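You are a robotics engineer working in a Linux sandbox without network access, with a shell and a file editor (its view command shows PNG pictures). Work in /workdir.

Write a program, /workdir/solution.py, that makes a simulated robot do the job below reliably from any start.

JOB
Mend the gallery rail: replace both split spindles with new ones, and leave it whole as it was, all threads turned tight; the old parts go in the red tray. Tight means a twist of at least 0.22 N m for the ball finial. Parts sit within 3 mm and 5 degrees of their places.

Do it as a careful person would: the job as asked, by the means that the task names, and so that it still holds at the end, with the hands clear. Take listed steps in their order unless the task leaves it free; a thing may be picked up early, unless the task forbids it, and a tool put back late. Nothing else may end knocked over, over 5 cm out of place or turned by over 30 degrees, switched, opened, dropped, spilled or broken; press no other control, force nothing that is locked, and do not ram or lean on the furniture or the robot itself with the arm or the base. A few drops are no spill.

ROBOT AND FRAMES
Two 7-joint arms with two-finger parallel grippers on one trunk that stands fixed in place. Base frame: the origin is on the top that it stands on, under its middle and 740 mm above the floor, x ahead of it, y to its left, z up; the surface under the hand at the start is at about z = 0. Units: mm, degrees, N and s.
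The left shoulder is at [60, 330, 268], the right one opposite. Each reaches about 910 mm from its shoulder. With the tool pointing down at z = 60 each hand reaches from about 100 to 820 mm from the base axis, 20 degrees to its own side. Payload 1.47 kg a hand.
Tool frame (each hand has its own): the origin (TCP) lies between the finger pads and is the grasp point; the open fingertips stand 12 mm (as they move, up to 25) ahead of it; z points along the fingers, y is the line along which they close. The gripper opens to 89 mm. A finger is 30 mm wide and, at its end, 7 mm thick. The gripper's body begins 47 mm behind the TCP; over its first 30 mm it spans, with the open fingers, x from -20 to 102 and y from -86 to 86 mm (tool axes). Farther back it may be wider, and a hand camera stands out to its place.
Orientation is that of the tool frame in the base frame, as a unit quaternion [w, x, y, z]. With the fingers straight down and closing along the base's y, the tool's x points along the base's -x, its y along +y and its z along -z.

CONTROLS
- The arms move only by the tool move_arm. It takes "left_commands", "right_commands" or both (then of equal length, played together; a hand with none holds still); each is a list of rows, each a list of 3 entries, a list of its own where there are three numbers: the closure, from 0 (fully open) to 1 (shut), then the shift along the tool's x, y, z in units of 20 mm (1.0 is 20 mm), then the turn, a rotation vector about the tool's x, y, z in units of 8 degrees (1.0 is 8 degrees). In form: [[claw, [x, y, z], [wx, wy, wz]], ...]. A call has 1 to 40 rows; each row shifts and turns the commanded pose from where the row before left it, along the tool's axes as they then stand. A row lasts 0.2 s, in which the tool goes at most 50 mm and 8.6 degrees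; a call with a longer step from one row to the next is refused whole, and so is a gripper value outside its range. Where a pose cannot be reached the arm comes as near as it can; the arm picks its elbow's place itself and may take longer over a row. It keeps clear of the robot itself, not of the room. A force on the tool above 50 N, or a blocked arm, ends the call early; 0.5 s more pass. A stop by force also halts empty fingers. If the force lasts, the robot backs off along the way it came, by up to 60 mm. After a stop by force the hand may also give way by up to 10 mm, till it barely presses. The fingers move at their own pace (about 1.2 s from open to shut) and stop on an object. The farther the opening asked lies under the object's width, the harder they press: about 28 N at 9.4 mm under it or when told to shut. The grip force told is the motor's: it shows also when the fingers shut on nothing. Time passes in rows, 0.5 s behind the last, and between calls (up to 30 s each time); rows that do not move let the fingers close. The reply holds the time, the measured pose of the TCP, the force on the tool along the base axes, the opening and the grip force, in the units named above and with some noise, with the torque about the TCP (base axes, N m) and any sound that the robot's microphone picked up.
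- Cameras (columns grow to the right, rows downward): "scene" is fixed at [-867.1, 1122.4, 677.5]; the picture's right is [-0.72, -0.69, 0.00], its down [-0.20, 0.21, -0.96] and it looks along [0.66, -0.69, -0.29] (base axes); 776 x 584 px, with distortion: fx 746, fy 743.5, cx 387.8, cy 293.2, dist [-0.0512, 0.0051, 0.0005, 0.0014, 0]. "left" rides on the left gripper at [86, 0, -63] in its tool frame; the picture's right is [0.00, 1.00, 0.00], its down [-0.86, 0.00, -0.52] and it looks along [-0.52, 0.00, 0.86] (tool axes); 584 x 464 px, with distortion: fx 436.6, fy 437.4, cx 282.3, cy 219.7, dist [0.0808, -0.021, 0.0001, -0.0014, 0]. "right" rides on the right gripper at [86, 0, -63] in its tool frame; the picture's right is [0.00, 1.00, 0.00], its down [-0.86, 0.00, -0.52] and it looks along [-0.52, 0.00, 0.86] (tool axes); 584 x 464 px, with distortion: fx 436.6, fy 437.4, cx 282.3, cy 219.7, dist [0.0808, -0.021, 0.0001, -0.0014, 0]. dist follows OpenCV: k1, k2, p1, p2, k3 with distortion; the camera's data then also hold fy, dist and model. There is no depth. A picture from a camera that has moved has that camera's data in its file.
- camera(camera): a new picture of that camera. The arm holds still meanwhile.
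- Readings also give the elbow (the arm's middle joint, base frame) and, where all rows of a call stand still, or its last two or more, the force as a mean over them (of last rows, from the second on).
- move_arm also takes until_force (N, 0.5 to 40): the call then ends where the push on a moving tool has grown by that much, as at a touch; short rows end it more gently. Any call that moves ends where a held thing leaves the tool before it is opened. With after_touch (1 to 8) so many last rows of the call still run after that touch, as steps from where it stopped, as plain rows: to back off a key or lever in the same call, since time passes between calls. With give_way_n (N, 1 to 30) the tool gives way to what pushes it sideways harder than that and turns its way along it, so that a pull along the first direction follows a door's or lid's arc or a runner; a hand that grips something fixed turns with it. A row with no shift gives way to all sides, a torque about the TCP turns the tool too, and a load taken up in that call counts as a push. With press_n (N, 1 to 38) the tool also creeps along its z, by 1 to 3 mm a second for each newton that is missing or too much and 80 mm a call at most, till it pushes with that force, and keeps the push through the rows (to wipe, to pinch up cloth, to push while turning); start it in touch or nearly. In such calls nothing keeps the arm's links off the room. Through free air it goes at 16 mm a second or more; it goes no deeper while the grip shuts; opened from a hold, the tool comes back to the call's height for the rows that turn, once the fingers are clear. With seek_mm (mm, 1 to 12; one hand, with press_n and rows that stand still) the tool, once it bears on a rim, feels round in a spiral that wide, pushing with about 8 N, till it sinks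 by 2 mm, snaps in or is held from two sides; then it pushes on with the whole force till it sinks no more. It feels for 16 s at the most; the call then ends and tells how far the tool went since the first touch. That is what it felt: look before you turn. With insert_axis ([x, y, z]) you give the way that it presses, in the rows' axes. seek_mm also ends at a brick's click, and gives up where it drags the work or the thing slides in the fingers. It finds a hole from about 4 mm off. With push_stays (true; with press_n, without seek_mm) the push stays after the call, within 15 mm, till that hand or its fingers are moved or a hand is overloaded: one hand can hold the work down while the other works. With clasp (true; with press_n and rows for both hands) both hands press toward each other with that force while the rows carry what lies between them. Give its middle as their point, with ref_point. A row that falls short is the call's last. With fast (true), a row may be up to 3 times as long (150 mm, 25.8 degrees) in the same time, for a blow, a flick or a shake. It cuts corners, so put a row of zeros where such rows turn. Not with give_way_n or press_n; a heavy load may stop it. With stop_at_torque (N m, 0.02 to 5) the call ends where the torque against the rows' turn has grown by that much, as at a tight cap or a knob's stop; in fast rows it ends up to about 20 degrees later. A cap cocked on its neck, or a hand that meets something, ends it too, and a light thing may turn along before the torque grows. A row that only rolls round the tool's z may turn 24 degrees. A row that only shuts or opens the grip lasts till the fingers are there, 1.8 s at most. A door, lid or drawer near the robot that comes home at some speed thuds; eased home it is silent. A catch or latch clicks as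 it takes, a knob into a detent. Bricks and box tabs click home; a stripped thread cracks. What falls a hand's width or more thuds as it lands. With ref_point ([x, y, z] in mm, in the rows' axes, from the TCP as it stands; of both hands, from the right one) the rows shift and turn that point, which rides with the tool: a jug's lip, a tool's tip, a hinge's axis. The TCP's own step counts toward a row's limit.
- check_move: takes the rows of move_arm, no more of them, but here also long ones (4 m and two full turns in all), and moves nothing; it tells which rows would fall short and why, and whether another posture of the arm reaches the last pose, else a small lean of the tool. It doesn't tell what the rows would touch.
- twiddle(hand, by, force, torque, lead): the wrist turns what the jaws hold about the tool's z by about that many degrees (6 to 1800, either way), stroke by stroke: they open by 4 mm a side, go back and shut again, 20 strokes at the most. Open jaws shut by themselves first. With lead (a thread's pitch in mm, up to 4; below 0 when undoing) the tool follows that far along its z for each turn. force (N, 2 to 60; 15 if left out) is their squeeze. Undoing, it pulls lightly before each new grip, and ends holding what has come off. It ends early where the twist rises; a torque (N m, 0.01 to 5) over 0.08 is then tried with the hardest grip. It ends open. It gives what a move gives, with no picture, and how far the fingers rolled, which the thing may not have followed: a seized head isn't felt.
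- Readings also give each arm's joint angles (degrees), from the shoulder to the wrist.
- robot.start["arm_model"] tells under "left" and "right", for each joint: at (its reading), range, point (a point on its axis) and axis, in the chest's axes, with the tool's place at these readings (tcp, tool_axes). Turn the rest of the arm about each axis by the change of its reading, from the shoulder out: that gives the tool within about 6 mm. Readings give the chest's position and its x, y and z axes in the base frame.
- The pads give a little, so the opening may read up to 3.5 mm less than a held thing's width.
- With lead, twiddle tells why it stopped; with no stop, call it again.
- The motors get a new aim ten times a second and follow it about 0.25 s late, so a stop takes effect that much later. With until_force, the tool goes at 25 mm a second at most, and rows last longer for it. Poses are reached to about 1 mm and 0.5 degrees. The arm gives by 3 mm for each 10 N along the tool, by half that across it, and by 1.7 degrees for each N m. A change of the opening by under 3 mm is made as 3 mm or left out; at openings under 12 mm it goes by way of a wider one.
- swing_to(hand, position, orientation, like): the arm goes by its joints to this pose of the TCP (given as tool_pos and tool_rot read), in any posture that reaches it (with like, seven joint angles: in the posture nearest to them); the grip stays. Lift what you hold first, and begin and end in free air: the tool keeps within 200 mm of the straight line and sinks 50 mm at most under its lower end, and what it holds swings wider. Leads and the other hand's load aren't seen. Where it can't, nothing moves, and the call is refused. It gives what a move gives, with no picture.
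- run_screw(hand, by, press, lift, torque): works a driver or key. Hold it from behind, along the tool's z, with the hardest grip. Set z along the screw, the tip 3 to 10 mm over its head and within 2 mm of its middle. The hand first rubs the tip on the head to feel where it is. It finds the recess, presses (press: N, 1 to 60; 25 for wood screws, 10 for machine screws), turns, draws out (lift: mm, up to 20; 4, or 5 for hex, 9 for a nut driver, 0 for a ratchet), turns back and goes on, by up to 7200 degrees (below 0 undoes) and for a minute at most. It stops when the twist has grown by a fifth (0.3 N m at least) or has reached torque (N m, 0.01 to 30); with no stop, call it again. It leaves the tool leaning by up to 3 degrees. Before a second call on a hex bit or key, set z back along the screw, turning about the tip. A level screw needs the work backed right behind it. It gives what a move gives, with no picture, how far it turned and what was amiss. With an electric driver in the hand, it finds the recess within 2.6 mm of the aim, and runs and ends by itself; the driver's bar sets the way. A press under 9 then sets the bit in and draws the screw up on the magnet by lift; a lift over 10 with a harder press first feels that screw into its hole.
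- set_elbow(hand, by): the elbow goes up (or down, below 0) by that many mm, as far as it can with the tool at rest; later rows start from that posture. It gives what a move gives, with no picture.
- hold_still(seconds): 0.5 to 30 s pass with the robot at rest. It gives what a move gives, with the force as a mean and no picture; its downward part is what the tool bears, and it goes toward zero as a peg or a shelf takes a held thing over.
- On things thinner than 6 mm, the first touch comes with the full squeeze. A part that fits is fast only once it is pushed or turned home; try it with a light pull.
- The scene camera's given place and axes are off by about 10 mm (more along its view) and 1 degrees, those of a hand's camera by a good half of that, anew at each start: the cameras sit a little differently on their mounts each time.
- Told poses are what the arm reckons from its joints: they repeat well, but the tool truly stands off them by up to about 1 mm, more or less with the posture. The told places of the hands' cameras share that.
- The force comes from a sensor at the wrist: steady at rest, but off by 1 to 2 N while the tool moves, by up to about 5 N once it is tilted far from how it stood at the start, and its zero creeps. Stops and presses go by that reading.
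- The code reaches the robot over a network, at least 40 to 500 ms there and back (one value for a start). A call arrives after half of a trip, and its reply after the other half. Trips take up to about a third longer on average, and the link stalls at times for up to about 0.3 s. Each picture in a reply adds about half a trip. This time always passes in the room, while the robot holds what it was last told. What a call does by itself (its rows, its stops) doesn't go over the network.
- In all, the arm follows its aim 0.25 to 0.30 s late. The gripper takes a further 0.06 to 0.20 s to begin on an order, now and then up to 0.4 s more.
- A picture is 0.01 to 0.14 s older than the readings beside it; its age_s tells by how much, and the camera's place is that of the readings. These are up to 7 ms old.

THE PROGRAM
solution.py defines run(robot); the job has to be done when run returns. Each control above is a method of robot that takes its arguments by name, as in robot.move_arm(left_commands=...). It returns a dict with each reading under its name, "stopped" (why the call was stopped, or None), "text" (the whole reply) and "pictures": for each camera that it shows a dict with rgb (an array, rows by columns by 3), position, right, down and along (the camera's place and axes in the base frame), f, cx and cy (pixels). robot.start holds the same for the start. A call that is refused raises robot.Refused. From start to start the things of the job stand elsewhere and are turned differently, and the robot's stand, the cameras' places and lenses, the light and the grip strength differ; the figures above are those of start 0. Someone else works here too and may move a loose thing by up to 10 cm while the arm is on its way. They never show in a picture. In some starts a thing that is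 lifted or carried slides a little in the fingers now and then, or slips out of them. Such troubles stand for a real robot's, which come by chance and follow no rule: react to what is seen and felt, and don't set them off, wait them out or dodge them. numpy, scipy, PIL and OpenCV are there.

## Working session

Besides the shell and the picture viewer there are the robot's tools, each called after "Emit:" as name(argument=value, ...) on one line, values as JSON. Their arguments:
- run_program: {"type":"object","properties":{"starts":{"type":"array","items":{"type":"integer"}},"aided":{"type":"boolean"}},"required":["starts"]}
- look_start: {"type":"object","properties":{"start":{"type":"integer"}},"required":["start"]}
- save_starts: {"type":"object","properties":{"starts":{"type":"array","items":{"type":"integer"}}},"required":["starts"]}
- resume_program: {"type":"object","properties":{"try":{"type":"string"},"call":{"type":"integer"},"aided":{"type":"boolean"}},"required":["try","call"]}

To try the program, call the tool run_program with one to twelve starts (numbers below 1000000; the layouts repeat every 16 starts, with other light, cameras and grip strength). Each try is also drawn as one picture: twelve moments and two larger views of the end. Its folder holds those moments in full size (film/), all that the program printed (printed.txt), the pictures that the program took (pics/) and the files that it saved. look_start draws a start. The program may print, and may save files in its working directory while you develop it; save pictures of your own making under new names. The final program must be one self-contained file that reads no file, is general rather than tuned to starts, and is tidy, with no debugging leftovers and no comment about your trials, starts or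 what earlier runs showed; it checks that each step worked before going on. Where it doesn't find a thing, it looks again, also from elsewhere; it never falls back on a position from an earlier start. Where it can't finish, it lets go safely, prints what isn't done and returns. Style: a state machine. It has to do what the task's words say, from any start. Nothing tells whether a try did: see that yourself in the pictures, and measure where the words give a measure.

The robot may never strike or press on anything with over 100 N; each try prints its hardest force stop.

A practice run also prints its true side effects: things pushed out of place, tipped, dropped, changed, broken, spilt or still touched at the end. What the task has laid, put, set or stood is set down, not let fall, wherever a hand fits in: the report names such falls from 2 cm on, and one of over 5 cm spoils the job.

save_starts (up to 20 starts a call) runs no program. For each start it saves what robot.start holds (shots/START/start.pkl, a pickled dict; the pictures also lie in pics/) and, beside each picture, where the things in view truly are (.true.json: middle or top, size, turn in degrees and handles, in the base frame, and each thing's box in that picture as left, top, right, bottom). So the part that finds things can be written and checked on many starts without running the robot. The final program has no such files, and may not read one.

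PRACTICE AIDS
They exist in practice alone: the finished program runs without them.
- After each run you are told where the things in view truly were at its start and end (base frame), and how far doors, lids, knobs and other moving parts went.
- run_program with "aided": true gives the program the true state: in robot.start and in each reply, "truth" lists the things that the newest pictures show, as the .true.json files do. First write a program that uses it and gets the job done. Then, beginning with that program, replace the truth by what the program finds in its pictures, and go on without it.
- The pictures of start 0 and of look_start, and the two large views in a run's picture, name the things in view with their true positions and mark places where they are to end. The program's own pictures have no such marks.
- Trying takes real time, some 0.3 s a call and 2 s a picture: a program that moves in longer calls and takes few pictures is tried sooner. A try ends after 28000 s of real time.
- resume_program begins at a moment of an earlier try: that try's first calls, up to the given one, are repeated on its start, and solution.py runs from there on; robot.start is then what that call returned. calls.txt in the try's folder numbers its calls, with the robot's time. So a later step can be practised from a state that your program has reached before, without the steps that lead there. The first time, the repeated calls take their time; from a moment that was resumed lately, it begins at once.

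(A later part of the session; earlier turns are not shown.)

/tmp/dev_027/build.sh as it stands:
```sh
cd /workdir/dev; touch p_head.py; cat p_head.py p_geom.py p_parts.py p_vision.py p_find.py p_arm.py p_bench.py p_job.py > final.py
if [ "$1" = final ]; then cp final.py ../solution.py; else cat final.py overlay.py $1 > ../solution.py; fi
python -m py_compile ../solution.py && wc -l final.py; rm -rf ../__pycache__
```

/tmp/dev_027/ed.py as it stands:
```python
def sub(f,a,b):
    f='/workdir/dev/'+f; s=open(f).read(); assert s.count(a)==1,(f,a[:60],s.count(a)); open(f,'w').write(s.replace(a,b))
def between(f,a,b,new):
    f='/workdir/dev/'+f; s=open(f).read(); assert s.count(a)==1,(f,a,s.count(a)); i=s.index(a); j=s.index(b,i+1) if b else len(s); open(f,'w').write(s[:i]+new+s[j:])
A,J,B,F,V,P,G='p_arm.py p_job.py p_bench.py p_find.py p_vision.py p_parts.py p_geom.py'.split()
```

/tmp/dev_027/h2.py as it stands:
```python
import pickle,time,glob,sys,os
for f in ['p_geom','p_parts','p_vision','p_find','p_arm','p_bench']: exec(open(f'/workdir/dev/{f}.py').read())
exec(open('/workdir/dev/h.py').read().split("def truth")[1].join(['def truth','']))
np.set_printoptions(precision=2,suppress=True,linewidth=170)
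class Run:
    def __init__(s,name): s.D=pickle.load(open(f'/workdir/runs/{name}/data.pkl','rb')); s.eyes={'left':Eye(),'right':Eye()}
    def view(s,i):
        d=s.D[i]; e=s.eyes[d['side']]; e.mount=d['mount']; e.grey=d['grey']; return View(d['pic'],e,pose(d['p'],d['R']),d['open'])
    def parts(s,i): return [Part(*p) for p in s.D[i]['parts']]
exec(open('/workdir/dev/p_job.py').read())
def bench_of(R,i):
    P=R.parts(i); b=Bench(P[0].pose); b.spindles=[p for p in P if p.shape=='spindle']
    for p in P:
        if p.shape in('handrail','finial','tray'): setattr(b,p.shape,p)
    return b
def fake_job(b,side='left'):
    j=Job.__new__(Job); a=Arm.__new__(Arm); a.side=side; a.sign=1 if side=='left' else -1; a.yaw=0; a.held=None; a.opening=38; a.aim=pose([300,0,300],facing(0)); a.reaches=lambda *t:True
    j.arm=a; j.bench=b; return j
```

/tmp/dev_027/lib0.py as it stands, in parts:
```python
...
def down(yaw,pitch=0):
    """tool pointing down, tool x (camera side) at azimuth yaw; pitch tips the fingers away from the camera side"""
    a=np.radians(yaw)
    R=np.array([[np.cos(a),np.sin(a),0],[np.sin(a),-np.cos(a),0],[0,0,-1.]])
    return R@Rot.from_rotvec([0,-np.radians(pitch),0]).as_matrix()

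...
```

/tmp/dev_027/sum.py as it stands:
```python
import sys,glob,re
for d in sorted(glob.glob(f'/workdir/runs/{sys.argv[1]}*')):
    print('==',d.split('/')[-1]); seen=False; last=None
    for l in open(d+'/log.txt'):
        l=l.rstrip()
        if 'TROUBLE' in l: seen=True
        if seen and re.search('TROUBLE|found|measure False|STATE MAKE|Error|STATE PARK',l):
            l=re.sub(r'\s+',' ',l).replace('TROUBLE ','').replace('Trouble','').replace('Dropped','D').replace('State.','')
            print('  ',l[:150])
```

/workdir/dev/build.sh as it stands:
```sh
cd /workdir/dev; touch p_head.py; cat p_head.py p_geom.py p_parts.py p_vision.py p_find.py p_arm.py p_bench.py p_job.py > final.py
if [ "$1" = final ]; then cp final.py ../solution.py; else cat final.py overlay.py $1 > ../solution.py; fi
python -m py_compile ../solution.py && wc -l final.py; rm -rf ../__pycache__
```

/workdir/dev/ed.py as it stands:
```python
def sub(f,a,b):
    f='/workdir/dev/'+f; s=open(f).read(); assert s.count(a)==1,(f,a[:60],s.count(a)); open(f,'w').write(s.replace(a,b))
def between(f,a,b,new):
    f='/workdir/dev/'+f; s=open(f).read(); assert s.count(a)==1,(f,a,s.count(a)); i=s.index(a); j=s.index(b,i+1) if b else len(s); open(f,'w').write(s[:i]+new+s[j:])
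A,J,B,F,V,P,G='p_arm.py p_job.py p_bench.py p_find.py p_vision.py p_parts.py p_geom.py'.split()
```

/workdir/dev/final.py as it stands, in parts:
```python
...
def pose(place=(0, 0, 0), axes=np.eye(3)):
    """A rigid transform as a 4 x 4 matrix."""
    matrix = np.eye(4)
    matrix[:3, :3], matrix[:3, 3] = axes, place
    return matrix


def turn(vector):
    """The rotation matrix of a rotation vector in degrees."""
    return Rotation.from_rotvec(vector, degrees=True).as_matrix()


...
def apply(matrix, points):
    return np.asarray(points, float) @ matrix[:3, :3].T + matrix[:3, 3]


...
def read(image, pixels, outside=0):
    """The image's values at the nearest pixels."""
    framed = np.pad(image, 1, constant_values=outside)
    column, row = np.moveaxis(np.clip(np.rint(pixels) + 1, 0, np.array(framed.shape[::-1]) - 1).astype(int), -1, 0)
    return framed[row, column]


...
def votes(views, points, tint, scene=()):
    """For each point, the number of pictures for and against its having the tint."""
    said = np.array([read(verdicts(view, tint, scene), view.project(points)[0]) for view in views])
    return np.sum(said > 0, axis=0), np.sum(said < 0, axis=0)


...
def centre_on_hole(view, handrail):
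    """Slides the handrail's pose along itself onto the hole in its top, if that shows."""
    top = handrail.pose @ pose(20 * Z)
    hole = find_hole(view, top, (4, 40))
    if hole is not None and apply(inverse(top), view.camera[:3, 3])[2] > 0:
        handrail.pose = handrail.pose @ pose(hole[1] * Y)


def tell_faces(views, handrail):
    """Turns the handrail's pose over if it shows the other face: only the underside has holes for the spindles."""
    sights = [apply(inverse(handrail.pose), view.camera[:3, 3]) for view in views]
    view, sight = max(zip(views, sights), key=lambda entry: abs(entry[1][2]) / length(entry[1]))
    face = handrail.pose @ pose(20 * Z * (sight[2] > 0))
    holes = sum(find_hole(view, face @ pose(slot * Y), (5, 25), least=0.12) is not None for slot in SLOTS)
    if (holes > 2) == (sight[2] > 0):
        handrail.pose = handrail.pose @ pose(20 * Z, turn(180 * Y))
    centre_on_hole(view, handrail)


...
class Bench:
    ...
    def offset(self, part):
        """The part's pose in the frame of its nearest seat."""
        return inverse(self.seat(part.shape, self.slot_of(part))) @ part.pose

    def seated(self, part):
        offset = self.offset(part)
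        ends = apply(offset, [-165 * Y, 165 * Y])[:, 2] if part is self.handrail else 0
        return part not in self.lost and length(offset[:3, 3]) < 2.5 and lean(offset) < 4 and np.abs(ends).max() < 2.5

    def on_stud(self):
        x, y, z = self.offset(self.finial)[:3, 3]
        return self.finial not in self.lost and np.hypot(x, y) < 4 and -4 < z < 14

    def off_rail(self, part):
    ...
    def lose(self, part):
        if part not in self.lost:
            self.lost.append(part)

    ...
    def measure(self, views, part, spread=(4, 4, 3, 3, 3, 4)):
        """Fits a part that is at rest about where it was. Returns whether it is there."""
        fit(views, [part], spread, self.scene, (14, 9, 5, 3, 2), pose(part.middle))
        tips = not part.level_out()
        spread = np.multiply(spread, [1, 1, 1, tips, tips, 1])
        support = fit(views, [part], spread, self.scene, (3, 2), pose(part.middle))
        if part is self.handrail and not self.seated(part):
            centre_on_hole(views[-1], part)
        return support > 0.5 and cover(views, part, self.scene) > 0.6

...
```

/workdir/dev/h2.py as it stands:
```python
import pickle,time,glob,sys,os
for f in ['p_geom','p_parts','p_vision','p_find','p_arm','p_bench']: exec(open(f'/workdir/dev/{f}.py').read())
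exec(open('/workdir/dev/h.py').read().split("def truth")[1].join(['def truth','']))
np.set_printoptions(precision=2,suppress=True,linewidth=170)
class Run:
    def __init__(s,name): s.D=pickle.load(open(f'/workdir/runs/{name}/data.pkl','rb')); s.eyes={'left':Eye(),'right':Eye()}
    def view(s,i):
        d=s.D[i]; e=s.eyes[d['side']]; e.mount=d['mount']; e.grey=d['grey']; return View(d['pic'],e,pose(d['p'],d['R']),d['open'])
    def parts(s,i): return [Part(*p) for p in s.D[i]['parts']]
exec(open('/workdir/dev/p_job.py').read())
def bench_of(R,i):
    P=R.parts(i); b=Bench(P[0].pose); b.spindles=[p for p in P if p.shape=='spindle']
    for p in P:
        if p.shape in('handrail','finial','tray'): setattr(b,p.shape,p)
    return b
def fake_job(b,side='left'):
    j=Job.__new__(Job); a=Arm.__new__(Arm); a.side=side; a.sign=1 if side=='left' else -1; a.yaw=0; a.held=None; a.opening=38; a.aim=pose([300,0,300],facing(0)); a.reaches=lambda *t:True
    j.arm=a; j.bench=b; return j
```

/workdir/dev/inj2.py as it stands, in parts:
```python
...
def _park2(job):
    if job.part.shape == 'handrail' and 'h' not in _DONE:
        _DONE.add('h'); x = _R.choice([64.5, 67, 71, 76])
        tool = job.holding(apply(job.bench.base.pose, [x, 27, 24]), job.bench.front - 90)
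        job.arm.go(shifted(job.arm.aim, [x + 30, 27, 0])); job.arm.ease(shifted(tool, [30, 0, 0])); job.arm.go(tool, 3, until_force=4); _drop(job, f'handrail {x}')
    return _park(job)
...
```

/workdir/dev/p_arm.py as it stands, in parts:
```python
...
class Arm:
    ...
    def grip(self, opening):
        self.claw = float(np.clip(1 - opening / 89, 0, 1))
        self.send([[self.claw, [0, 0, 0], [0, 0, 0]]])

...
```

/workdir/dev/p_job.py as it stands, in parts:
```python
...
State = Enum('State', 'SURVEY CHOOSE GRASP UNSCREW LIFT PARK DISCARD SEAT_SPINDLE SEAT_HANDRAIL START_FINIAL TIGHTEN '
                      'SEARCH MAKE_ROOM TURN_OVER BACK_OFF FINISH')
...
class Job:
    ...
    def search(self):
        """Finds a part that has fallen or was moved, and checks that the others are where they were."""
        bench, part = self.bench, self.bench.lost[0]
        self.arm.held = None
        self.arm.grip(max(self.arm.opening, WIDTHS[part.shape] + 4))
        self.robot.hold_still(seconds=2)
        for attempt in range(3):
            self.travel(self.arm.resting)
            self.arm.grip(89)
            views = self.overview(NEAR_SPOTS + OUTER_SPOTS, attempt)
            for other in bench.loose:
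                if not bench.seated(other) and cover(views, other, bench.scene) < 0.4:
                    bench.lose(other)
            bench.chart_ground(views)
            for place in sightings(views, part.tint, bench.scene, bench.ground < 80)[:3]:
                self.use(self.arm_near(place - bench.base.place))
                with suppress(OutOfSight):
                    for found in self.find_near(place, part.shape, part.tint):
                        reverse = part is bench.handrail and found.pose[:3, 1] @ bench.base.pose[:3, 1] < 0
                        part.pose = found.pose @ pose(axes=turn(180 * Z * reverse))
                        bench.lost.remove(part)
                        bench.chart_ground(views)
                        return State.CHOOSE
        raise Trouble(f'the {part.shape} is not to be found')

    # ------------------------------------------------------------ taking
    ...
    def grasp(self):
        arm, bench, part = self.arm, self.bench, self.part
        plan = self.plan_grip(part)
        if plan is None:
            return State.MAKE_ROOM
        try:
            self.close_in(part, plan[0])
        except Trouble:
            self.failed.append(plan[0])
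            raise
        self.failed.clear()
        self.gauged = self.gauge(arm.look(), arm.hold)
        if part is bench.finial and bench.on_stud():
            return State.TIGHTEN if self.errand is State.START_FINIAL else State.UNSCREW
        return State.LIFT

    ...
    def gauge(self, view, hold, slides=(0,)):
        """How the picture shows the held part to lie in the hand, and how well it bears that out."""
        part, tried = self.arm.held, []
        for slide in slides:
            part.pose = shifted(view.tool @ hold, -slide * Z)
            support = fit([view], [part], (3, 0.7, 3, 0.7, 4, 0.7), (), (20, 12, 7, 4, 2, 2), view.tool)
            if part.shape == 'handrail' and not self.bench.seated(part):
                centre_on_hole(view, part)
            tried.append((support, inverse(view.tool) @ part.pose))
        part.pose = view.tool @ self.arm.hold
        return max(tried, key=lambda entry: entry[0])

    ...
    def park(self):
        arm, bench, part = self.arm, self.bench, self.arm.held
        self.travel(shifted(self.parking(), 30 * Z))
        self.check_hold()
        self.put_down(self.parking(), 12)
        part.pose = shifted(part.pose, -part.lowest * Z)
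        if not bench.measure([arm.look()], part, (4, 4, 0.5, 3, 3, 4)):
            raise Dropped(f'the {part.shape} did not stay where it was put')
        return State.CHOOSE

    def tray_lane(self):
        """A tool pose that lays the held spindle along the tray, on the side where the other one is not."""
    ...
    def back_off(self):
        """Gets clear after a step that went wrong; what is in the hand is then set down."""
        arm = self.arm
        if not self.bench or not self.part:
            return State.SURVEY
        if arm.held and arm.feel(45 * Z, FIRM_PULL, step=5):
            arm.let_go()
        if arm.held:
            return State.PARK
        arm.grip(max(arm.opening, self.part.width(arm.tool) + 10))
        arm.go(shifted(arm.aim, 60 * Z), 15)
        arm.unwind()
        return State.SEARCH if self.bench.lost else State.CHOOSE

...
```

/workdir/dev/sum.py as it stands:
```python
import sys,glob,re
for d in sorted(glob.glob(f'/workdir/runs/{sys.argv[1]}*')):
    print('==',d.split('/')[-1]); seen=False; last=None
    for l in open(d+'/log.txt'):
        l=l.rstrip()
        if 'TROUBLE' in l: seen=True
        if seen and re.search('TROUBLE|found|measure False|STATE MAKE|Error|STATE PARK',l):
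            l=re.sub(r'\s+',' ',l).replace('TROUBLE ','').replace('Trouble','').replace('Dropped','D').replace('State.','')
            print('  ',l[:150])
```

```bash
cd /workdir; grep -n "INJECT handrail" -B7 -A2 runs/028_start113/log.txt | cut -c1-260; grep -n "INJECT handrail" -B5 -A2 runs/028_start117/log.txt | cut -c1-260; python dev/sum.py 028_start116 | head -14
```

```text
147-[384]    TRUE handra[302, 2, 164] y-90 t0
148-[390]    move l [301.5   2.1  49.2] yaw -90 pitch -0 F [-0.4  0.1 -1.3] o 38.8 q4,7 142.0 -24.0 {'until_force': 8} 
149-[390]    TRUE handra[301, 2, 35] y-90 t0
150-[392]    move l [272.4   2.4  50. ] yaw -90 pitch -0 F [ 0.   0.  -1.5] o 38.8 q4,7 145.0 -24.0 {'until_force': 4} 
151-[392]    TRUE handra[272, 2, 35] y-90 t0
152-[394]    move l [273.3   2.5  49.8] yaw -90 pitch -0 F [ 1.7  1.2 -0.1] o 48.0 q4,7 145.0 -24.0  
153-[394]    TRUE handra[270, 2, 10] y-90 t0
154:[394] INJECT handrail 67.0
155-[394] STATE SEARCH ('handrail', 'dark') State.PARK
156-[395]    move l [273.3   2.4  49.8] yaw -90 pitch -0 F [ 1.7  1.2 -0.1] o 48.0 q4,7 145.0 -24.0  
151-[375]    TRUE handra[302, 103, 32] y-90 t0
152-[378]    move l [273.2 102.1  47.3] yaw -90 pitch 0 F [ 1.7 -0.5 -1.1] o 38.9 q4,7 161.0 -53.0 {'until_force': 4} 
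153-[378]    TRUE handra[273, 102, 33] y-90 t0
154-[379]    move l [273.3 102.4  46.5] yaw -90 pitch 0 F [0.2 1.3 0.6] o 48.5 q4,7 160.0 -52.0  
155-[379]    TRUE handra[272, 103, 10] y-91 t0
156:[379] INJECT handrail 67.0
157-[379] STATE SEARCH ('handrail', 'dark') State.PARK
158-[380]    move l [273.4 102.4  46.6] yaw -90 pitch 0 F [-0.4  1.3  0.3] o 48.5 q4,7 160.0 -52.0  
== 028_start116
   [605] D('the spindle had to be raked into the open')
   [669] found [ 294. -238. 16.] ['spindle/split mid=[ 309.5 -230.9 15.9] lean=92.4 ERR=[ 0.5 -0.9 0.9] t92']
   [892] STATE PARK ('handrail', 'dark') SEAT_HANDRAIL
   [934] D('(injected) handrail over seat at [201. 74. 176.]')
   [994] found [132. 92. 32.] ['handrail/dark mid=[116.7 161. 12.9] lean=180.0 ERR=[-7.3 83. 2.9] t180', 'handrail/dark mid=[132.1 -44.2 13.1] lean=179.9
   [1071] STATE PARK ('handrail', 'dark') SEAT_HANDRAIL
   [1200] ('the handrail does not go home')
   [1202] STATE PARK ('handrail', 'dark') SEAT_HANDRAIL
   [1312] ('the handrail does not go home')
   [1315] STATE PARK ('handrail', 'dark') SEAT_HANDRAIL
   [1426] ('the handrail does not go home')
   [1428] STATE PARK ('handrail', 'dark') SEAT_HANDRAIL
   [1540] ('the handrail does not go home')
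```

```bash
cd /workdir && L=$(grep -n "does not go home" runs/028_start116/log.txt | head -1 | cut -d: -f1); sed -n "$((L-62)),$((L))p" runs/028_start116/log.txt | grep -v "look\|gauge" | cut -c1-200
```

```text
[1122]    TRUE handra[395, 86, 53] y-90 t0
[1122] STATE SEAT_HANDRAIL ('handrail', 'dark') State.SEAT_HANDRAIL
[1124]    move l [394.4 167.3 184.8] yaw -90 pitch 0 F [-0.8 -0.9 -3. ] o 38.9 q4,7 141.0 -64.0  
[1124]    TRUE handra[395, 86, 171] y-90 t0
[1126]    move l [203.4  76.4 185.1] yaw -90 pitch 0 F [-0.9 -0.9 -2.7] o 38.9 q4,7 154.0 -39.0  
[1126]    TRUE handra[204, -5, 171] y-90 t0
[1127]    move l [203.7  76.7 185.4] yaw -90 pitch 0 F [-0.9 -1.  -2.6] o 38.9 q4,7 154.0 -39.0 {'until_force': 8} 
[1127]  hold [ 0.6 -0.  23.9] angle 0.4 handrail/dark mid=[203.7  76.3 171.5] lean=0.2 ERR=[-0.3 81.3  0.5] t0
[1129]    move l [204.3  76.9 170.5] yaw -90 pitch 0 F [-1.  -1.  -2.7] o 38.9 q4,7 156.0 -39.0 {'until_force': 8} 
[1129]    TRUE handra[204, -5, 156] y-90 t0
[1130]    move l [204.   77.3 167.4] yaw -90 pitch 0 F [-1.1 -1.1 -2.6] o 38.9 q4,7 156.0 -39.0 {'until_force': 7} stopped in row 6 (left hand): the force on the tool changed by as much as was asked; 
[1130]    TRUE handra[204, -4, 153] y-90 t0
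[1130]    TRUE turned[205, 20, 67] y-92 t0
[1130]  hold [ 0.6 -0.  23.9] angle 0.4 handrail/dark mid=[204.   76.9 153.5] lean=0.1 ERR=[-0.  80.9  0.5] t0
[1130]  gap 31.5 aimed [204.4  76.2 112. ]
[1132]    move l [204.5  77.1 185.9] yaw -90 pitch 0 F [-1.2 -1.1 -2.7] o 38.9 q4,7 154.0 -39.0  
[1132]    move l [204.7  76.5 185.6] yaw -90 pitch 1 F [-0.8 -1.2 -2.5] o 38.9 q4,7 154.0 -39.0 {'until_force': 8} 
[1132]  hold [ 0.6 -0.  23.9] angle 0.4 handrail/dark mid=[204.7  76.1 171.7] lean=0.2 ERR=[-0.3 81.1  0.7] t0
[1134]    move l [205.   76.7 170.9] yaw -90 pitch 1 F [-1.  -1.1 -2.5] o 38.9 q4,7 156.0 -39.0 {'until_force': 8} 
[1135]    move l [204.6  77.  167.3] yaw -90 pitch 0 F [-1.2 -1.  -2.7] o 38.9 q4,7 156.0 -39.0 {'until_force': 7} stopped in row 5 (left hand): the force on the tool changed by as much as was asked; 
[1135]  hold [ 0.6 -0.  23.9] angle 0.4 handrail/dark mid=[204.5  76.6 153.4] lean=0.2 ERR=[-0.5 81.6  0.4] t0
[1135]  gap 31.4 aimed [204.4  76.2 112. ]
[1153]    move l [205.   77.1 166.9] yaw -91 pitch -0 F [-3.  -2.7  6.3] o 38.9 q4,7 156.0 -40.0 {'press_n': 10, 'seek_mm': 4} 
[1154]    move l [205.   79.2 182.5] yaw -90 pitch 0 F [-1.  -1.  -2.6] o 38.9 q4,7 154.0 -40.0  
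[1154]    TRUE handra[205, -2, 168] y-90 t0
[1155]    move l [204.   75.7 186.2] yaw -90 pitch 0 F [-1.  -1.  -2.9] o 38.9 q4,7 154.0 -39.0 {'until_force': 8} 
[1155]  hold [ 0.6 -0.  23.9] angle 0.4 handrail/dark mid=[204.   75.3 172.3] lean=0.0 ERR=[-0.  81.3  0.3] t0
[1156]    move l [204.5  75.9 171.1] yaw -90 pitch 0 F [-1.  -1.  -2.7] o 38.9 q4,7 155.0 -39.0 {'until_force': 8} 
[1158]    move l [204.3  76.3 166.9] yaw -90 pitch 0 F [-1.1 -1.  -2.6] o 38.9 q4,7 156.0 -39.0 {'until_force': 7} stopped in row 7 (left hand): the force on the tool changed by as much as was asked; 
[1158]  hold [ 0.6 -0.  23.9] angle 0.4 handrail/dark mid=[204.3  75.9 153. ] lean=0.1 ERR=[-0.7 80.9  0. ] t0
[1158]  gap 31.0 aimed [204.4  76.2 112. ]
[1176]    move l [205.1  76.4 166.6] yaw -91 pitch 0 F [-2.2 -0.3  5.4] o 38.9 q4,7 156.0 -40.0 {'press_n': 10, 'seek_mm': 4} 
[1177]    move l [205.3  76.8 182.9] yaw -90 pitch 1 F [-1.2 -1.1 -2.5] o 38.9 q4,7 154.0 -39.0  
[1177]    TRUE handra[205, -5, 168] y-90 t1
[1178]    move l [204.9  76.3 186.4] yaw -90 pitch 0 F [-1.1 -1.1 -2.7] o 38.9 q4,7 154.0 -39.0 {'until_force': 8} 
[1178]    TRUE handra[206, -5, 172] y-90 t0
[1178]  hold [ 0.6 -0.  23.9] angle 0.4 handrail/dark mid=[204.9  75.8 172.5] lean=0.3 ERR=[-1.1 80.8  0.5] t0
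[1179]    move l [204.8  76.4 170.7] yaw -90 pitch 0 F [-0.9 -1.  -2.5] o 38.9 q4,7 156.0 -39.0 {'until_force': 8} 
[1179]    TRUE handra[206, -5, 157] y-90 t0
[1181]    move l [204.5  76.4 166.7] yaw -90 pitch 0 F [-1.2 -1.2 -2.7] o 38.9 q4,7 156.0 -39.0 {'until_force': 7} stopped in row 7 (left hand): the force on the tool changed by as much as was asked; 
[1181]  hold [ 0.6 -0.  23.9] angle 0.4 handrail/dark mid=[204.5  76.  152.8] lean=0.2 ERR=[-0.5 81.  -0.2] t0
[1181]  gap 30.8 aimed [204.4  76.2 112. ]
[1198]    move l [205.4  75.9 166.2] yaw -90 pitch 0 F [-4.  -0.7  7. ] o 38.9 q4,7 156.0 -39.0 {'press_n': 10, 'seek_mm': 4} 
[1198]    TRUE turned[206, -36, 67] y-90 t0 turned[206, -90, 67] y-105 t0 handra[207, -6, 152] y-89 t1
[1200]    move l [206.6  77.4 182.6] yaw -90 pitch 0 F [-1.  -1.4 -2.9] o 38.9 q4,7 154.0 -39.0  
[1200]    TRUE handra[207, -4, 169] y-90 t0 split [275, -269, 15] y82 t92
[1200] TROUBLE Trouble('the handrail does not go home')
```

```bash
cd /workdir && sed -n 156,300p runs/028_start113/log.txt | grep -n "TRUE\|STATE\|rail\|measure\|found\|TROUB" | cut -c1-220 | head -30;  sed -n 158,300p runs/028_start117/log.txt | grep -n "TRUE\|STATE\|rail\|measure\|found\|TROUB" | cut -c1-220 | head -24
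```

```text
3:[399]    TRUE turned[103, 124, 11] y-100 t92 turned[210, 34, 80] y-81 t28 turned[196, -130, 74] y-108 t28 turned[186, -189, 72] y-105 t33 split [217, 88, 82] y-94 t26 split [202, -77, 76] y-97 t26 galler[210, -20, 83] 
5:[404]    TRUE turned[103, 122, 11] y-99 t92
45:[466]  found [282. -64.  24.] ['handrail/dark mid=[269.4   1.6   9.9] lean=0.0 ERR=[-0.6 -0.4 -0.1] t0']
46:[466] STATE CHOOSE ('handrail', 'dark') State.PARK
53:[479]  rail 0.21 [204.5 -22.    0.    0.    0.    0.6] mount [-0.4  2.1 -7.1  0.1  0.  -0.1]
54:[479]  measure False spindle/new mid=[ 206.1 -187.    68.1] lean=0.0 ERR=[20.1  2.  -3.9] t33 cover 0.55
55:[479]  measure False spindle/new mid=[ 205.5 -132.    67.7] lean=0.0 ERR=[ 9.5 -2.  -6.3] t28 cover 0.64
56:[479]  measure False spindle/split mid=[205.  -77.   68.7] lean=0.0 ERR=[ 3.  -0.  -7.3] t26 cover 0.79
57:[479]  measure False spindle/new mid=[203.9  33.   71.7] lean=0.0 ERR=[-6.1 -1.  -8.3] t28 cover 0.81
58:[479]  measure False spindle/split mid=[203.4  88.   69.6] lean=0.0 ERR=[-13.6  -0.  -12.4] t26 cover 0.78
59:[479]  measure False spindle/new mid=[202.9 143.   66.6] lean=0.0 ERR=[ -7.1 109.  -13.4] t28 cover 0.00
60:[479] STATE SEARCH ('handrail', 'dark') State.PARK
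98:[544]  found [ 204. -124.   88.] ['spindle/new mid=[ 186.  -188.2   72.7] lean=32.9 ERR=[-0.   0.8  0.7] t33', 'spindle/new mid=[ 195.6 -129.1   74.5] lean=27.8 ERR=[-0.4  0.9  0.5] t28']
99:[544] STATE CHOOSE ('handrail', 'dark') State.PARK
106:[556]  rail 0.15 [209.  -23.5   0.    0.    0.    1.2] mount [-0.4  2.1 -7.1  0.1  0.  -0.1]
107:[556] STATE SEARCH ('handrail', 'dark') State.PARK
145:[621]  found [ 204. -124.   96.] ['spindle/new mid=[ 195.7 -129.1   74.4] lean=27.8 ERR=[-0.3  0.9  0.4] t28']
3:[384]    TRUE turned[213, 237, 86] y-104 t33 turned[209, 137, 82] y-83 t25 turned[193, -29, 75] y-109 t25 turned[187, -85, 72] y-81 t26 split [152, 172, 25] y-165 t106 split [198, 27, 77] y-109 t25 galler[208, 81, 85] 
5:[388]    TRUE split [85, 213, 11] y153 t92
44:[441]  found [282.  74.  16.] ['handrail/dark mid=[270.8 102.2   9.6] lean=0.1 ERR=[-1.2 -0.8 -0.4] t0']
45:[441] STATE CHOOSE ('handrail', 'dark') State.PARK
52:[452]  rail 0.20 [206.3  79.3   0.    0.    0.    0.6] mount [-4.1 -3.  -2.1 -0.6  0.2 -0.2]
53:[452]  measure False spindle/new mid=[208.  -85.7  64.2] lean=0.0 ERR=[21.  -0.7 -7.8] t26 cover 0.43
54:[452]  measure False spindle/new mid=[207.5 -30.7  69.5] lean=0.0 ERR=[14.5 -1.7 -5.5] t25 cover 0.58
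55:[452]  measure False spindle/split mid=[206.9  24.3  66. ] lean=0.0 ERR=[  8.9  -2.7 -11. ] t25 cover 0.70
56:[452]  measure False spindle/new mid=[205.7 134.3  70.6] lean=0.0 ERR=[ -3.3  -2.7 -11.4] t25 cover 0.80
57:[452]  measure False spindle/split mid=[205.1 189.3  63.9] lean=0.0 ERR=[120.1 -23.7  52.9] t92 cover 0.25
58:[452]  measure False spindle/new mid=[204.6 244.3  68.6] lean=0.0 ERR=[ -8.4   7.3 -17.4] t33 cover 0.51
59:[452] STATE SEARCH ('handrail', 'dark') State.PARK
97:[507]  found [210. 134.  96.] ['spindle/new mid=[209.8 136.5  82.2] lean=25.1 ERR=[ 0.8 -0.5  0.2] t25', 'spindle/new mid=[213.7 236.2  86.3] lean=33.3 ERR=[ 0.7 -0.8  0.3] t33']
98:[507] STATE CHOOSE ('handrail', 'dark') State.PARK
105:[517]  rail 0.24 [208.6  78.8   0.    0.    0.    0.7] mount [ 2.8 -4.4 -9.7 -0.1 -0.4 -0.4]
106:[517] STATE SEARCH ('handrail', 'dark') State.PARK
142:[572]  found [189. -88.  64.] ['spindle/new mid=[192.4 -28.6  75. ] lean=25.4 ERR=[-0.6  0.4 -0. ] t25', 'spindle/new mid=[187.  -85.1  72.6] lean=25.9 ERR=[-0.  -0.1  0.6] t26']
143:[572] STATE CHOOSE ('handrail', 'dark') State.PARK
```

```bash
cd /workdir && python - <<'E'
exec(open('dev/ed.py').read())
sub(F,"def tell_faces(",'''def centre_on_ends(views, handrail, scene):
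    """Slides the handrail's pose along itself to the stretch that has its tint, if that is clearly elsewhere."""
    along = np.arange(-400, 401, 2)
    yes, no = votes(views, apply(handrail.pose, np.outer(along, Y) + 10 * Z), handrail.tint, scene)
    shift = along[np.argmax(np.convolve(yes - no, np.ones(191), 'same') - np.abs(along) / 4)]
    if abs(shift) > 15:
        handrail.pose = handrail.pose @ pose(shift * Y)


def tell_faces(''')
between(J,"                        reverse = part is","                        bench.lost.remove(part)","""                        part.pose = found.pose
                        if part is bench.handrail:
                            centre_on_ends(views, part, bench.scene)
                            reverse = part.pose[:3, 1] @ bench.base.pose[:3, 1] < 0
                            part.pose = part.pose @ pose(axes=turn(180 * reverse * Z))
""")
E
cat > dev/g16.py <<'E'
exec(open('/workdir/dev/h2.py').read())
for d in sorted(glob.glob('/workdir/runs/02[678]_*')):
    name=d.split('/')[-1]; R=Run(name); D=R.D
    for i in range(1,len(D)):
        if D[i]['tag']=='CHOOSE' and D[i-1]['tag']=='SEARCH' and not any(p[0]=='handrail' for p in D[i-1]['parts']) and any(p[0]=='handrail' for p in D[i]['parts']):
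            k=i-1
            while D[k-1]['tag']=='SEARCH': k-=1
            h=[p for p in R.parts(i) if p.shape=='handrail'][0]; vs=[R.view(j) for j in range(k,k+10)]
            T=[t for j in range(k,i) for t in D[j]['truth'] if t['name']=='handrail'][-1]; p0=h.pose; o=[]
            for off in (0,70,-120):
                h.pose=p0@pose(off*Y); centre_on_ends(vs,h,R.parts(i-1)); o.append(round((h.middle-T['centre'])@h.pose[:3,1]))
            h.pose=p0; print(name,T['centre'],T['tilt'],round((h.middle-T['centre'])@h.pose[:3,1]),o)
E
python dev/g16.py
```

```text
026_start11 [304.0, 98.0, 10.0] 0 0 [0, 0, 0]
026_start12 [392.0, 117.0, 10.0] 0 0 [0, 0, 0]
026_start13 [362.0, 103.0, 10.0] 0 -1 [-1, -1, -1]
026_start13 [205.0, 75.0, 131.0] 5 0 [0, -2, -2]
026_start13 [206.0, 75.0, 122.0] 0 33 [1, 1, 1]
026_start14 [375.0, 125.0, 10.0] 0 1 [1, -1, -1]
026_start15 [372.0, 227.0, 10.0] 0 0 [0, 0, 0]
026_start15 [353.0, 208.0, 10.0] 0 0 [0, 0, 0]
026_start16 [405.0, 67.0, 10.0] 0 -1 [-1, -1, -1]
026_start17 [434.0, 91.0, 10.0] 180 0 [0, -2, -2]
027_start100 [206.0, 75.0, 122.0] 0 -18 [-18, -6, -8]
027_start100 [206.0, 75.0, 122.0] 0 -16 [-16, -6, -10]
027_start100 [206.0, 75.0, 122.0] 0 -17 [-17, -7, -9]
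027_start100 [206.0, 75.0, 122.0] 0 -9 [-9, -9, -11]
027_start100 [206.0, 75.0, 122.0] 0 -14 [-14, -2, -2]
027_start101 [395.0, 151.0, 10.0] 0 0 [0, -2, -2]
027_start102 [336.0, 157.0, 10.0] 0 1 [1, -1, -1]
027_start103 [357.0, 141.0, 10.0] 0 0 [0, -2, -2]
027_start103 [385.0, 116.0, 10.0] 0 -1 [-1, 1, -1]
027_start104 [286.0, 26.0, 10.0] 0 1 [1, 1, 1]
027_start104 [288.0, 26.0, 10.0] 0 -1 [-1, -1, -1]
027_start104 [289.0, 25.0, 10.0] 0 1 [1, 1, 1]
027_start104 [289.0, 25.0, 10.0] 0 1 [1, 1, 1]
027_start104 [290.0, 25.0, 10.0] 0 1 [1, 1, 1]
027_start104 [397.0, 66.0, 10.0] 0 -2 [-2, -2, -2]
027_start96 [403.0, 77.0, 10.0] 0 0 [0, 2, 2]
027_start97 [272.0, 26.0, 10.0] 0 1 [1, -1, -1]
027_start97 [273.0, 24.0, 10.0] 0 0 [0, 0, 0]
027_start97 [274.0, 24.0, 10.0] 0 -1 [-1, -1, -1]
027_start97 [275.0, 23.0, 10.0] 0 2 [2, 0, 0]
027_start97 [303.0, 9.0, 10.0] 0 1 [1, 1, -1]
028_start112 [297.0, 1.0, 10.0] 0 1 [1, -1, -1]
028_start112 [204.0, -25.0, 122.0] 0 0 [0, 2, 0]
028_start113 [270.0, 2.0, 10.0] 0 0 [0, 0, 0]
028_start115 [278.0, 102.0, 10.0] 0 2 [2, 0, 0]
028_start115 [204.0, 71.0, 152.0] 10 0 [0, -2, -2]
028_start116 [282.0, 103.0, 10.0] 0 2 [2, 0, -2]
028_start116 [124.0, 78.0, 10.0] 180 83 [-1, -1, -1]
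028_start117 [272.0, 103.0, 10.0] 0 -1 [-1, -1, -1]
028_start120 [272.0, 52.0, 10.0] 0 0 [0, 0, 0]
028_start120 [359.0, 25.0, 10.0] 0 0 [0, 0, 0]
```

```bash
cd /workdir && python - <<'E'
exec(open('dev/ed.py').read())
sub(F,"""        handrail.pose = handrail.pose @ pose(20 * Z, turn(180 * Y))
    centre_on_hole(view, handrail)
""","""        handrail.pose = handrail.pose @ pose(20 * Z, turn(180 * Y))
""")
sub(F,"    if abs(shift) > 15:","    if abs(shift) > 6:")
sub(B,"""    def on_stud(self):
        x, y, z = self.offset(self.finial)[:3, 3]
        return self.finial not in self.lost and np.hypot(x, y) < 4 and -4 < z < 14
""",'''    def on_stud(self, part):
        """Whether the post's stud is in the hole of the finial or the handrail."""
        x, y, z = self.offset(part)[:3, 3]
        return part not in self.lost and np.hypot(x, y) < 4 and -4 < z < 14
''')
sub(B,"if part is self.handrail and not self.seated(part):","if part is self.handrail and not self.on_stud(part):")
sub(J,"if part.shape == 'handrail' and not self.bench.seated(part):","if part.shape == 'handrail' and not self.bench.on_stud(part):")
sub(J,"bench.on_stud():","bench.on_stud(part):")
sub(J,"""        if arm.held:
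            return State.PARK
        arm.grip(max""","""        if arm.held:
            self.errand = State.SEARCH
            return State.PARK
        arm.grip(max""")
sub(J,'''"""Gets clear after a step that went wrong; what is in the hand is then set down."""''','''"""Gets clear after a step that went wrong; what is in the hand is then set down and measured anew."""''')
sub(J,"""did not stay where it was put')
""","""did not stay where it was put')
        if self.errand is State.SEARCH:
            bench.lose(part)
""")
E
sed -i 's/x = _R.choice(\[64.5, 67, 71, 76\])/x = _R.choice([64, 65, 67, 70])/; s/\[x, 27, 24\]/[x, 27, 90]/; s/job.arm.go(shifted(job.arm.aim, \[x + 30, 27, 0\])); job.arm.ease(shifted(tool, \[30, 0, 0\])); job.arm.go(tool, 3, until_force=4);/job.arm.go(shifted(job.arm.aim, [x, 27, 0])); job.arm.go(tool, 3, until_force=3);/' dev/inj2.py; sh dev/build.sh inj2.py; grep -n "job.arm.go" dev/inj2.py | cut -c1-200
```

```text
1544 final.py
14:        job.arm.go(shifted(job.arm.aim, [x, 27, 0])); job.arm.go(tool, 3, until_force=3); _drop(job, f'handrail {x}')
```

Emit:
run_program(starts=[129,136,133,134,135], aided=true)

```text
start 129: the program ran to its end; ended at 1789 s after 871 calls; force stops 0; side effects: none; picture: runs/029_start129/film.png
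truly, at the start (base frame, mm): turned spindle middle [205.0, 140.0, 67.0], turned -90.0 degrees; turned spindle middle [242.0, 303.0, 65.0], turned -90.0 degrees; turned spindle middle [205.0, 30.0, 67.0], turned -90.0 degrees; turned spindle middle [242.0, 247.0, 65.0], turned -90.0 degrees; turned spindle middle [205.0, -135.0, 67.0], turned -90.0 degrees; turned spindle middle [205.0, -190.0, 67.0], turned -90.0 degrees; handrail middle [205.0, -25.0, 122.0], turned -90.0 degrees; ball finial middle [205.0, -25.0, 157.0], turned -90.0 degrees; split spindle middle [205.0, 85.0, 67.0], turned -90.0 degrees; split spindle middle [205.0, -80.0, 67.0], turned -90.0 degrees; scrap tray top [275.0, -345.0, 4.0], turned -90.0 degrees; rail leaflet middle [529.0, -299.0, 133.0], turned -94.0 degrees; gallery rail base middle [205.0, -25.0, 72.0], turned -90.0 degrees; red tray middle [275.0, -345.0, 20.0], turned -90.0 degrees
truly, at the end (base frame, mm): turned spindle middle [204.0, 139.0, 67.0], turned 15.0 degrees; turned spindle middle [204.0, -81.0, 67.0], turned -90.0 degrees; turned spindle middle [204.0, 30.0, 67.0], turned -90.0 degrees; turned spindle middle [204.0, 84.0, 67.0], turned -90.0 degrees; turned spindle middle [204.0, -135.0, 67.0], turned -90.0 degrees; turned spindle middle [204.0, -191.0, 67.0], turned -90.0 degrees; handrail middle [204.0, -25.0, 122.0], turned -90.0 degrees; ball finial middle [204.0, -25.0, 157.0], turned -48.0 degrees; split spindle middle [286.0, -329.0, 15.0], turned 90.0 degrees; split spindle middle [278.0, -367.0, 15.0], turned -89.0 degrees; scrap tray top [275.0, -344.0, 4.0], turned -90.0 degrees; red tray middle [275.0, -344.0, 20.0], turned -90.0 degrees; rail leaflet middle [529.0, -299.0, 133.0], turned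 -94.0 degrees
truly, parts that move: near roller conveyor number twenty-seven roller turns from 0 (shut) to 360 (open) degrees: 0 at the start, 0 to 0 on the way, 0 at the end
PARK: (injected) handrail 65 at [269.   1. 116.]
DISCARD: (injected) split over tray at [ 308. -369.  106.]
SEAT_HANDRAIL: (injected) handrail over seat at [207. -22. 178.]
SEAT_HANDRAIL: the handrail does not go home
The rail is mended.

start 136: the program ran to its end; ended at 764 s after 364 calls; force stops 0; side effects: none; picture: runs/029_start136/film.png
truly, at the start (base frame, mm): turned spindle middle [205.0, 190.0, 67.0], turned -90.0 degrees; turned spindle middle [242.0, 353.0, 65.0], turned -90.0 degrees; turned spindle middle [205.0, 80.0, 67.0], turned -90.0 degrees; turned spindle middle [242.0, 297.0, 65.0], turned -90.0 degrees; turned spindle middle [205.0, -85.0, 67.0], turned -90.0 degrees; turned spindle middle [205.0, -140.0, 67.0], turned -90.0 degrees; handrail middle [205.0, 25.0, 122.0], turned -90.0 degrees; ball finial middle [205.0, 25.0, 157.0], turned -90.0 degrees; split spindle middle [205.0, 135.0, 67.0], turned -90.0 degrees; split spindle middle [205.0, -30.0, 67.0], turned -90.0 degrees; scrap tray top [275.0, -295.0, 4.0], turned -90.0 degrees; rail leaflet middle [528.0, -320.0, 133.0], turned -97.0 degrees; red tray middle [275.0, -295.0, 20.0], turned -90.0 degrees; gallery rail base middle [205.0, 25.0, 72.0], turned -90.0 degrees
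truly, at the end (base frame, mm): turned spindle middle [204.0, 190.0, 67.0], turned -90.0 degrees; turned spindle middle [242.0, 353.0, 65.0], turned -90.0 degrees; turned spindle middle [204.0, 80.0, 67.0], turned -90.0 degrees; turned spindle middle [242.0, 297.0, 65.0], turned -90.0 degrees; turned spindle middle [204.0, -85.0, 67.0], turned -90.0 degrees; turned spindle middle [204.0, -140.0, 67.0], turned -90.0 degrees; handrail middle [268.0, 52.0, 10.0], turned -90.0 degrees; ball finial middle [525.0, 284.0, 25.0], turned -91.0 degrees; split spindle middle [204.0, 135.0, 67.0], turned -90.0 degrees; split spindle middle [204.0, -30.0, 67.0], turned -90.0 degrees; scrap tray top [275.0, -295.0, 4.0], turned -90.0 degrees; rail leaflet middle [528.0, -320.0, 133.0], turned -97.0 degrees; red tray middle [275.0, -295.0, 20.0], turned -90.0 degrees
truly, parts that move: near roller conveyor number twenty-seven roller turns from 0 (shut) to 360 (open) degrees: 0 at the start, 0 to 0 on the way, 0 at the end
PARK: (injected) handrail 64 at [269.  52. 115.]
MAKE_ROOM: neither hand can get at the handrail
MAKE_ROOM: neither hand can get at the handrail
MAKE_ROOM: neither hand can get at the handrail
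MAKE_ROOM: neither hand can get at the handrail
MAKE_ROOM: neither hand can get at the handrail
MAKE_ROOM: neither hand can get at the handrail
MAKE_ROOM: neither hand can get at the handrail
MAKE_ROOM: neither hand can get at the handrail
Not done: a split spindle is not in the tray; a sound spindle is missing from the rail; the handrail is not on; the finial is not on and tight.

start 133: the program ran to its end; ended at 1551 s after 784 calls; force stops 0; side effects: none; picture: runs/029_start133/film.png
truly, at the start (base frame, mm): turned spindle middle [205.0, 240.0, 67.0], turned -90.0 degrees; turned spindle middle [242.0, 403.0, 65.0], turned -90.0 degrees; turned spindle middle [205.0, 130.0, 67.0], turned -90.0 degrees; turned spindle middle [242.0, 347.0, 65.0], turned -90.0 degrees; turned spindle middle [205.0, -35.0, 67.0], turned -90.0 degrees; turned spindle middle [205.0, -90.0, 67.0], turned -90.0 degrees; handrail middle [205.0, 75.0, 122.0], turned -90.0 degrees; ball finial middle [205.0, 75.0, 157.0], turned -90.0 degrees; split spindle middle [205.0, 185.0, 67.0], turned -90.0 degrees; split spindle middle [205.0, 20.0, 67.0], turned -90.0 degrees; scrap tray top [275.0, -245.0, 4.0], turned -90.0 degrees; rail leaflet middle [556.0, -185.0, 133.0], turned -92.0 degrees; red tray middle [275.0, -245.0, 20.0], turned -90.0 degrees; gallery rail base middle [205.0, 75.0, 72.0], turned -90.0 degrees
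truly, at the end (base frame, mm): turned spindle middle [205.0, 241.0, 67.0], turned -90.0 degrees; turned spindle middle [205.0, 20.0, 67.0], turned -73.0 degrees; turned spindle middle [205.0, 130.0, 67.0], turned -90.0 degrees; turned spindle middle [205.0, 186.0, 67.0], turned -90.0 degrees; turned spindle middle [204.0, -34.0, 67.0], turned -90.0 degrees; turned spindle middle [205.0, -90.0, 67.0], turned -90.0 degrees; handrail middle [204.0, 75.0, 122.0], turned -90.0 degrees; ball finial middle [205.0, 75.0, 157.0], turned -47.0 degrees; split spindle middle [280.0, -222.0, 15.0], turned 90.0 degrees; split spindle middle [278.0, -265.0, 15.0], turned 89.0 degrees; scrap tray top [273.0, -245.0, 4.0], turned -90.0 degrees; red tray middle [273.0, -245.0, 20.0], turned -90.0 degrees
truly, parts that move: near roller conveyor number twenty-seven roller turns from 0 (shut) to 360 (open) degrees: 0 at the start, 0 to 0 on the way, 0 at the end
PARK: (injected) handrail 70 at [274. 102. 116.]
DISCARD: (injected) split over tray at [ 307. -268.  110.]
SEAT_HANDRAIL: the handrail slipped out of the left hand
SEAT_HANDRAIL: (injected) handrail over seat at [206.  74. 177.]
The rail is mended.

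start 134: the program ran to its end; ended at 1334 s after 627 calls; force stops 0; side effects: none; picture: runs/029_start134/film.png
truly, at the start (base frame, mm): turned spindle middle [205.0, 240.0, 67.0], turned -90.0 degrees; turned spindle middle [205.0, 130.0, 67.0], turned -90.0 degrees; turned spindle middle [242.0, 347.0, 65.0], turned -90.0 degrees; turned spindle middle [205.0, -35.0, 67.0], turned -90.0 degrees; turned spindle middle [205.0, -90.0, 67.0], turned -90.0 degrees; handrail middle [205.0, 75.0, 122.0], turned -90.0 degrees; ball finial middle [205.0, 75.0, 157.0], turned -90.0 degrees; split spindle middle [205.0, 185.0, 67.0], turned -90.0 degrees; split spindle middle [205.0, 20.0, 67.0], turned -90.0 degrees; scrap tray top [275.0, -245.0, 4.0], turned -90.0 degrees; rail leaflet middle [598.0, -138.0, 133.0], turned -81.0 degrees; near roller conveyor number twenty-seven roller middle [810.0, -90.0, 12.0], turned to 0.0 degrees (shut 0.0, open 360.0); red tray middle [275.0, -245.0, 20.0], turned -90.0 degrees
truly, at the end (base frame, mm): turned spindle middle [205.0, 240.0, 67.0], turned -91.0 degrees; turned spindle middle [206.0, 20.0, 67.0], turned -90.0 degrees; turned spindle middle [205.0, 130.0, 67.0], turned -85.0 degrees; turned spindle middle [205.0, 185.0, 67.0], turned -90.0 degrees; turned spindle middle [206.0, -35.0, 67.0], turned -90.0 degrees; turned spindle middle [206.0, -90.0, 67.0], turned -90.0 degrees; handrail middle [205.0, 75.0, 122.0], turned -90.0 degrees; ball finial middle [206.0, 76.0, 157.0], turned -63.0 degrees; split spindle middle [283.0, -223.0, 15.0], turned 91.0 degrees; split spindle middle [275.0, -266.0, 15.0], turned -93.0 degrees; scrap tray top [276.0, -245.0, 4.0], turned -90.0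 degrees; red tray middle [276.0, -245.0, 20.0], turned -90.0 degrees
truly, parts that move: near roller conveyor number twenty-seven roller turns from 0 (shut) to 360 (open) degrees: 0 at the start, 0 to 0 on the way, 0 at the end
PARK: (injected) handrail 67 at [272. 103. 114.]
DISCARD: (injected) split over tray at [ 309. -267.  103.]
SEAT_HANDRAIL: (injected) handrail over seat at [204.  89. 178.]
The rail is mended.

start 135: the program ran to its end; ended at 1283 s after 595 calls; force stops 0; side effects: none; picture: runs/029_start135/film.png
truly, at the start (base frame, mm): turned spindle middle [205.0, 240.0, 67.0], turned -90.0 degrees; turned spindle middle [242.0, 403.0, 65.0], turned -90.0 degrees; turned spindle middle [205.0, 130.0, 67.0], turned -90.0 degrees; turned spindle middle [242.0, 347.0, 65.0], turned -90.0 degrees; turned spindle middle [205.0, -35.0, 67.0], turned -90.0 degrees; turned spindle middle [205.0, -90.0, 67.0], turned -90.0 degrees; handrail middle [205.0, 75.0, 122.0], turned -90.0 degrees; ball finial middle [205.0, 75.0, 157.0], turned -90.0 degrees; split spindle middle [205.0, 185.0, 67.0], turned -90.0 degrees; split spindle middle [205.0, 20.0, 67.0], turned -90.0 degrees; scrap tray top [275.0, -245.0, 4.0], turned -90.0 degrees; rail leaflet middle [507.0, -283.0, 133.0], turned -96.0 degrees; gallery rail base middle [205.0, 75.0, 72.0], turned -90.0 degrees; red tray middle [275.0, -245.0, 20.0], turned -90.0 degrees
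truly, at the end (base frame, mm): turned spindle middle [205.0, 241.0, 67.0], turned -90.0 degrees; turned spindle middle [205.0, 21.0, 67.0], turned -91.0 degrees; turned spindle middle [205.0, 130.0, 67.0], turned -90.0 degrees; turned spindle middle [205.0, 186.0, 67.0], turned -91.0 degrees; turned spindle middle [205.0, -34.0, 67.0], turned -90.0 degrees; turned spindle middle [205.0, -89.0, 67.0], turned -90.0 degrees; handrail middle [205.0, 76.0, 122.0], turned -90.0 degrees; ball finial middle [205.0, 76.0, 157.0], turned -85.0 degrees; split spindle middle [281.0, -219.0, 15.0], turned 90.0 degrees; split spindle middle [272.0, -268.0, 15.0], turned 97.0 degrees; scrap tray top [275.0, -245.0, 4.0], turned -90.0 degrees; rail leaflet middle [507.0, -283.0, 133.0], turned -96.0 degrees; red tray middle [275.0, -245.0, 20.0], turned -90.0 degrees
truly, parts that move: near roller conveyor number twenty-seven roller turns from 0 (shut) to 360 (open) degrees: 0 at the start, 0 to 0 on the way, 0 at the end
PARK: (injected) handrail 70 at [276. 102. 116.]
DISCARD: (injected) split over tray at [ 308. -268.   98.]
SEAT_HANDRAIL: (injected) handrail over seat at [206.  74. 178.]
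The rail is mended.
```

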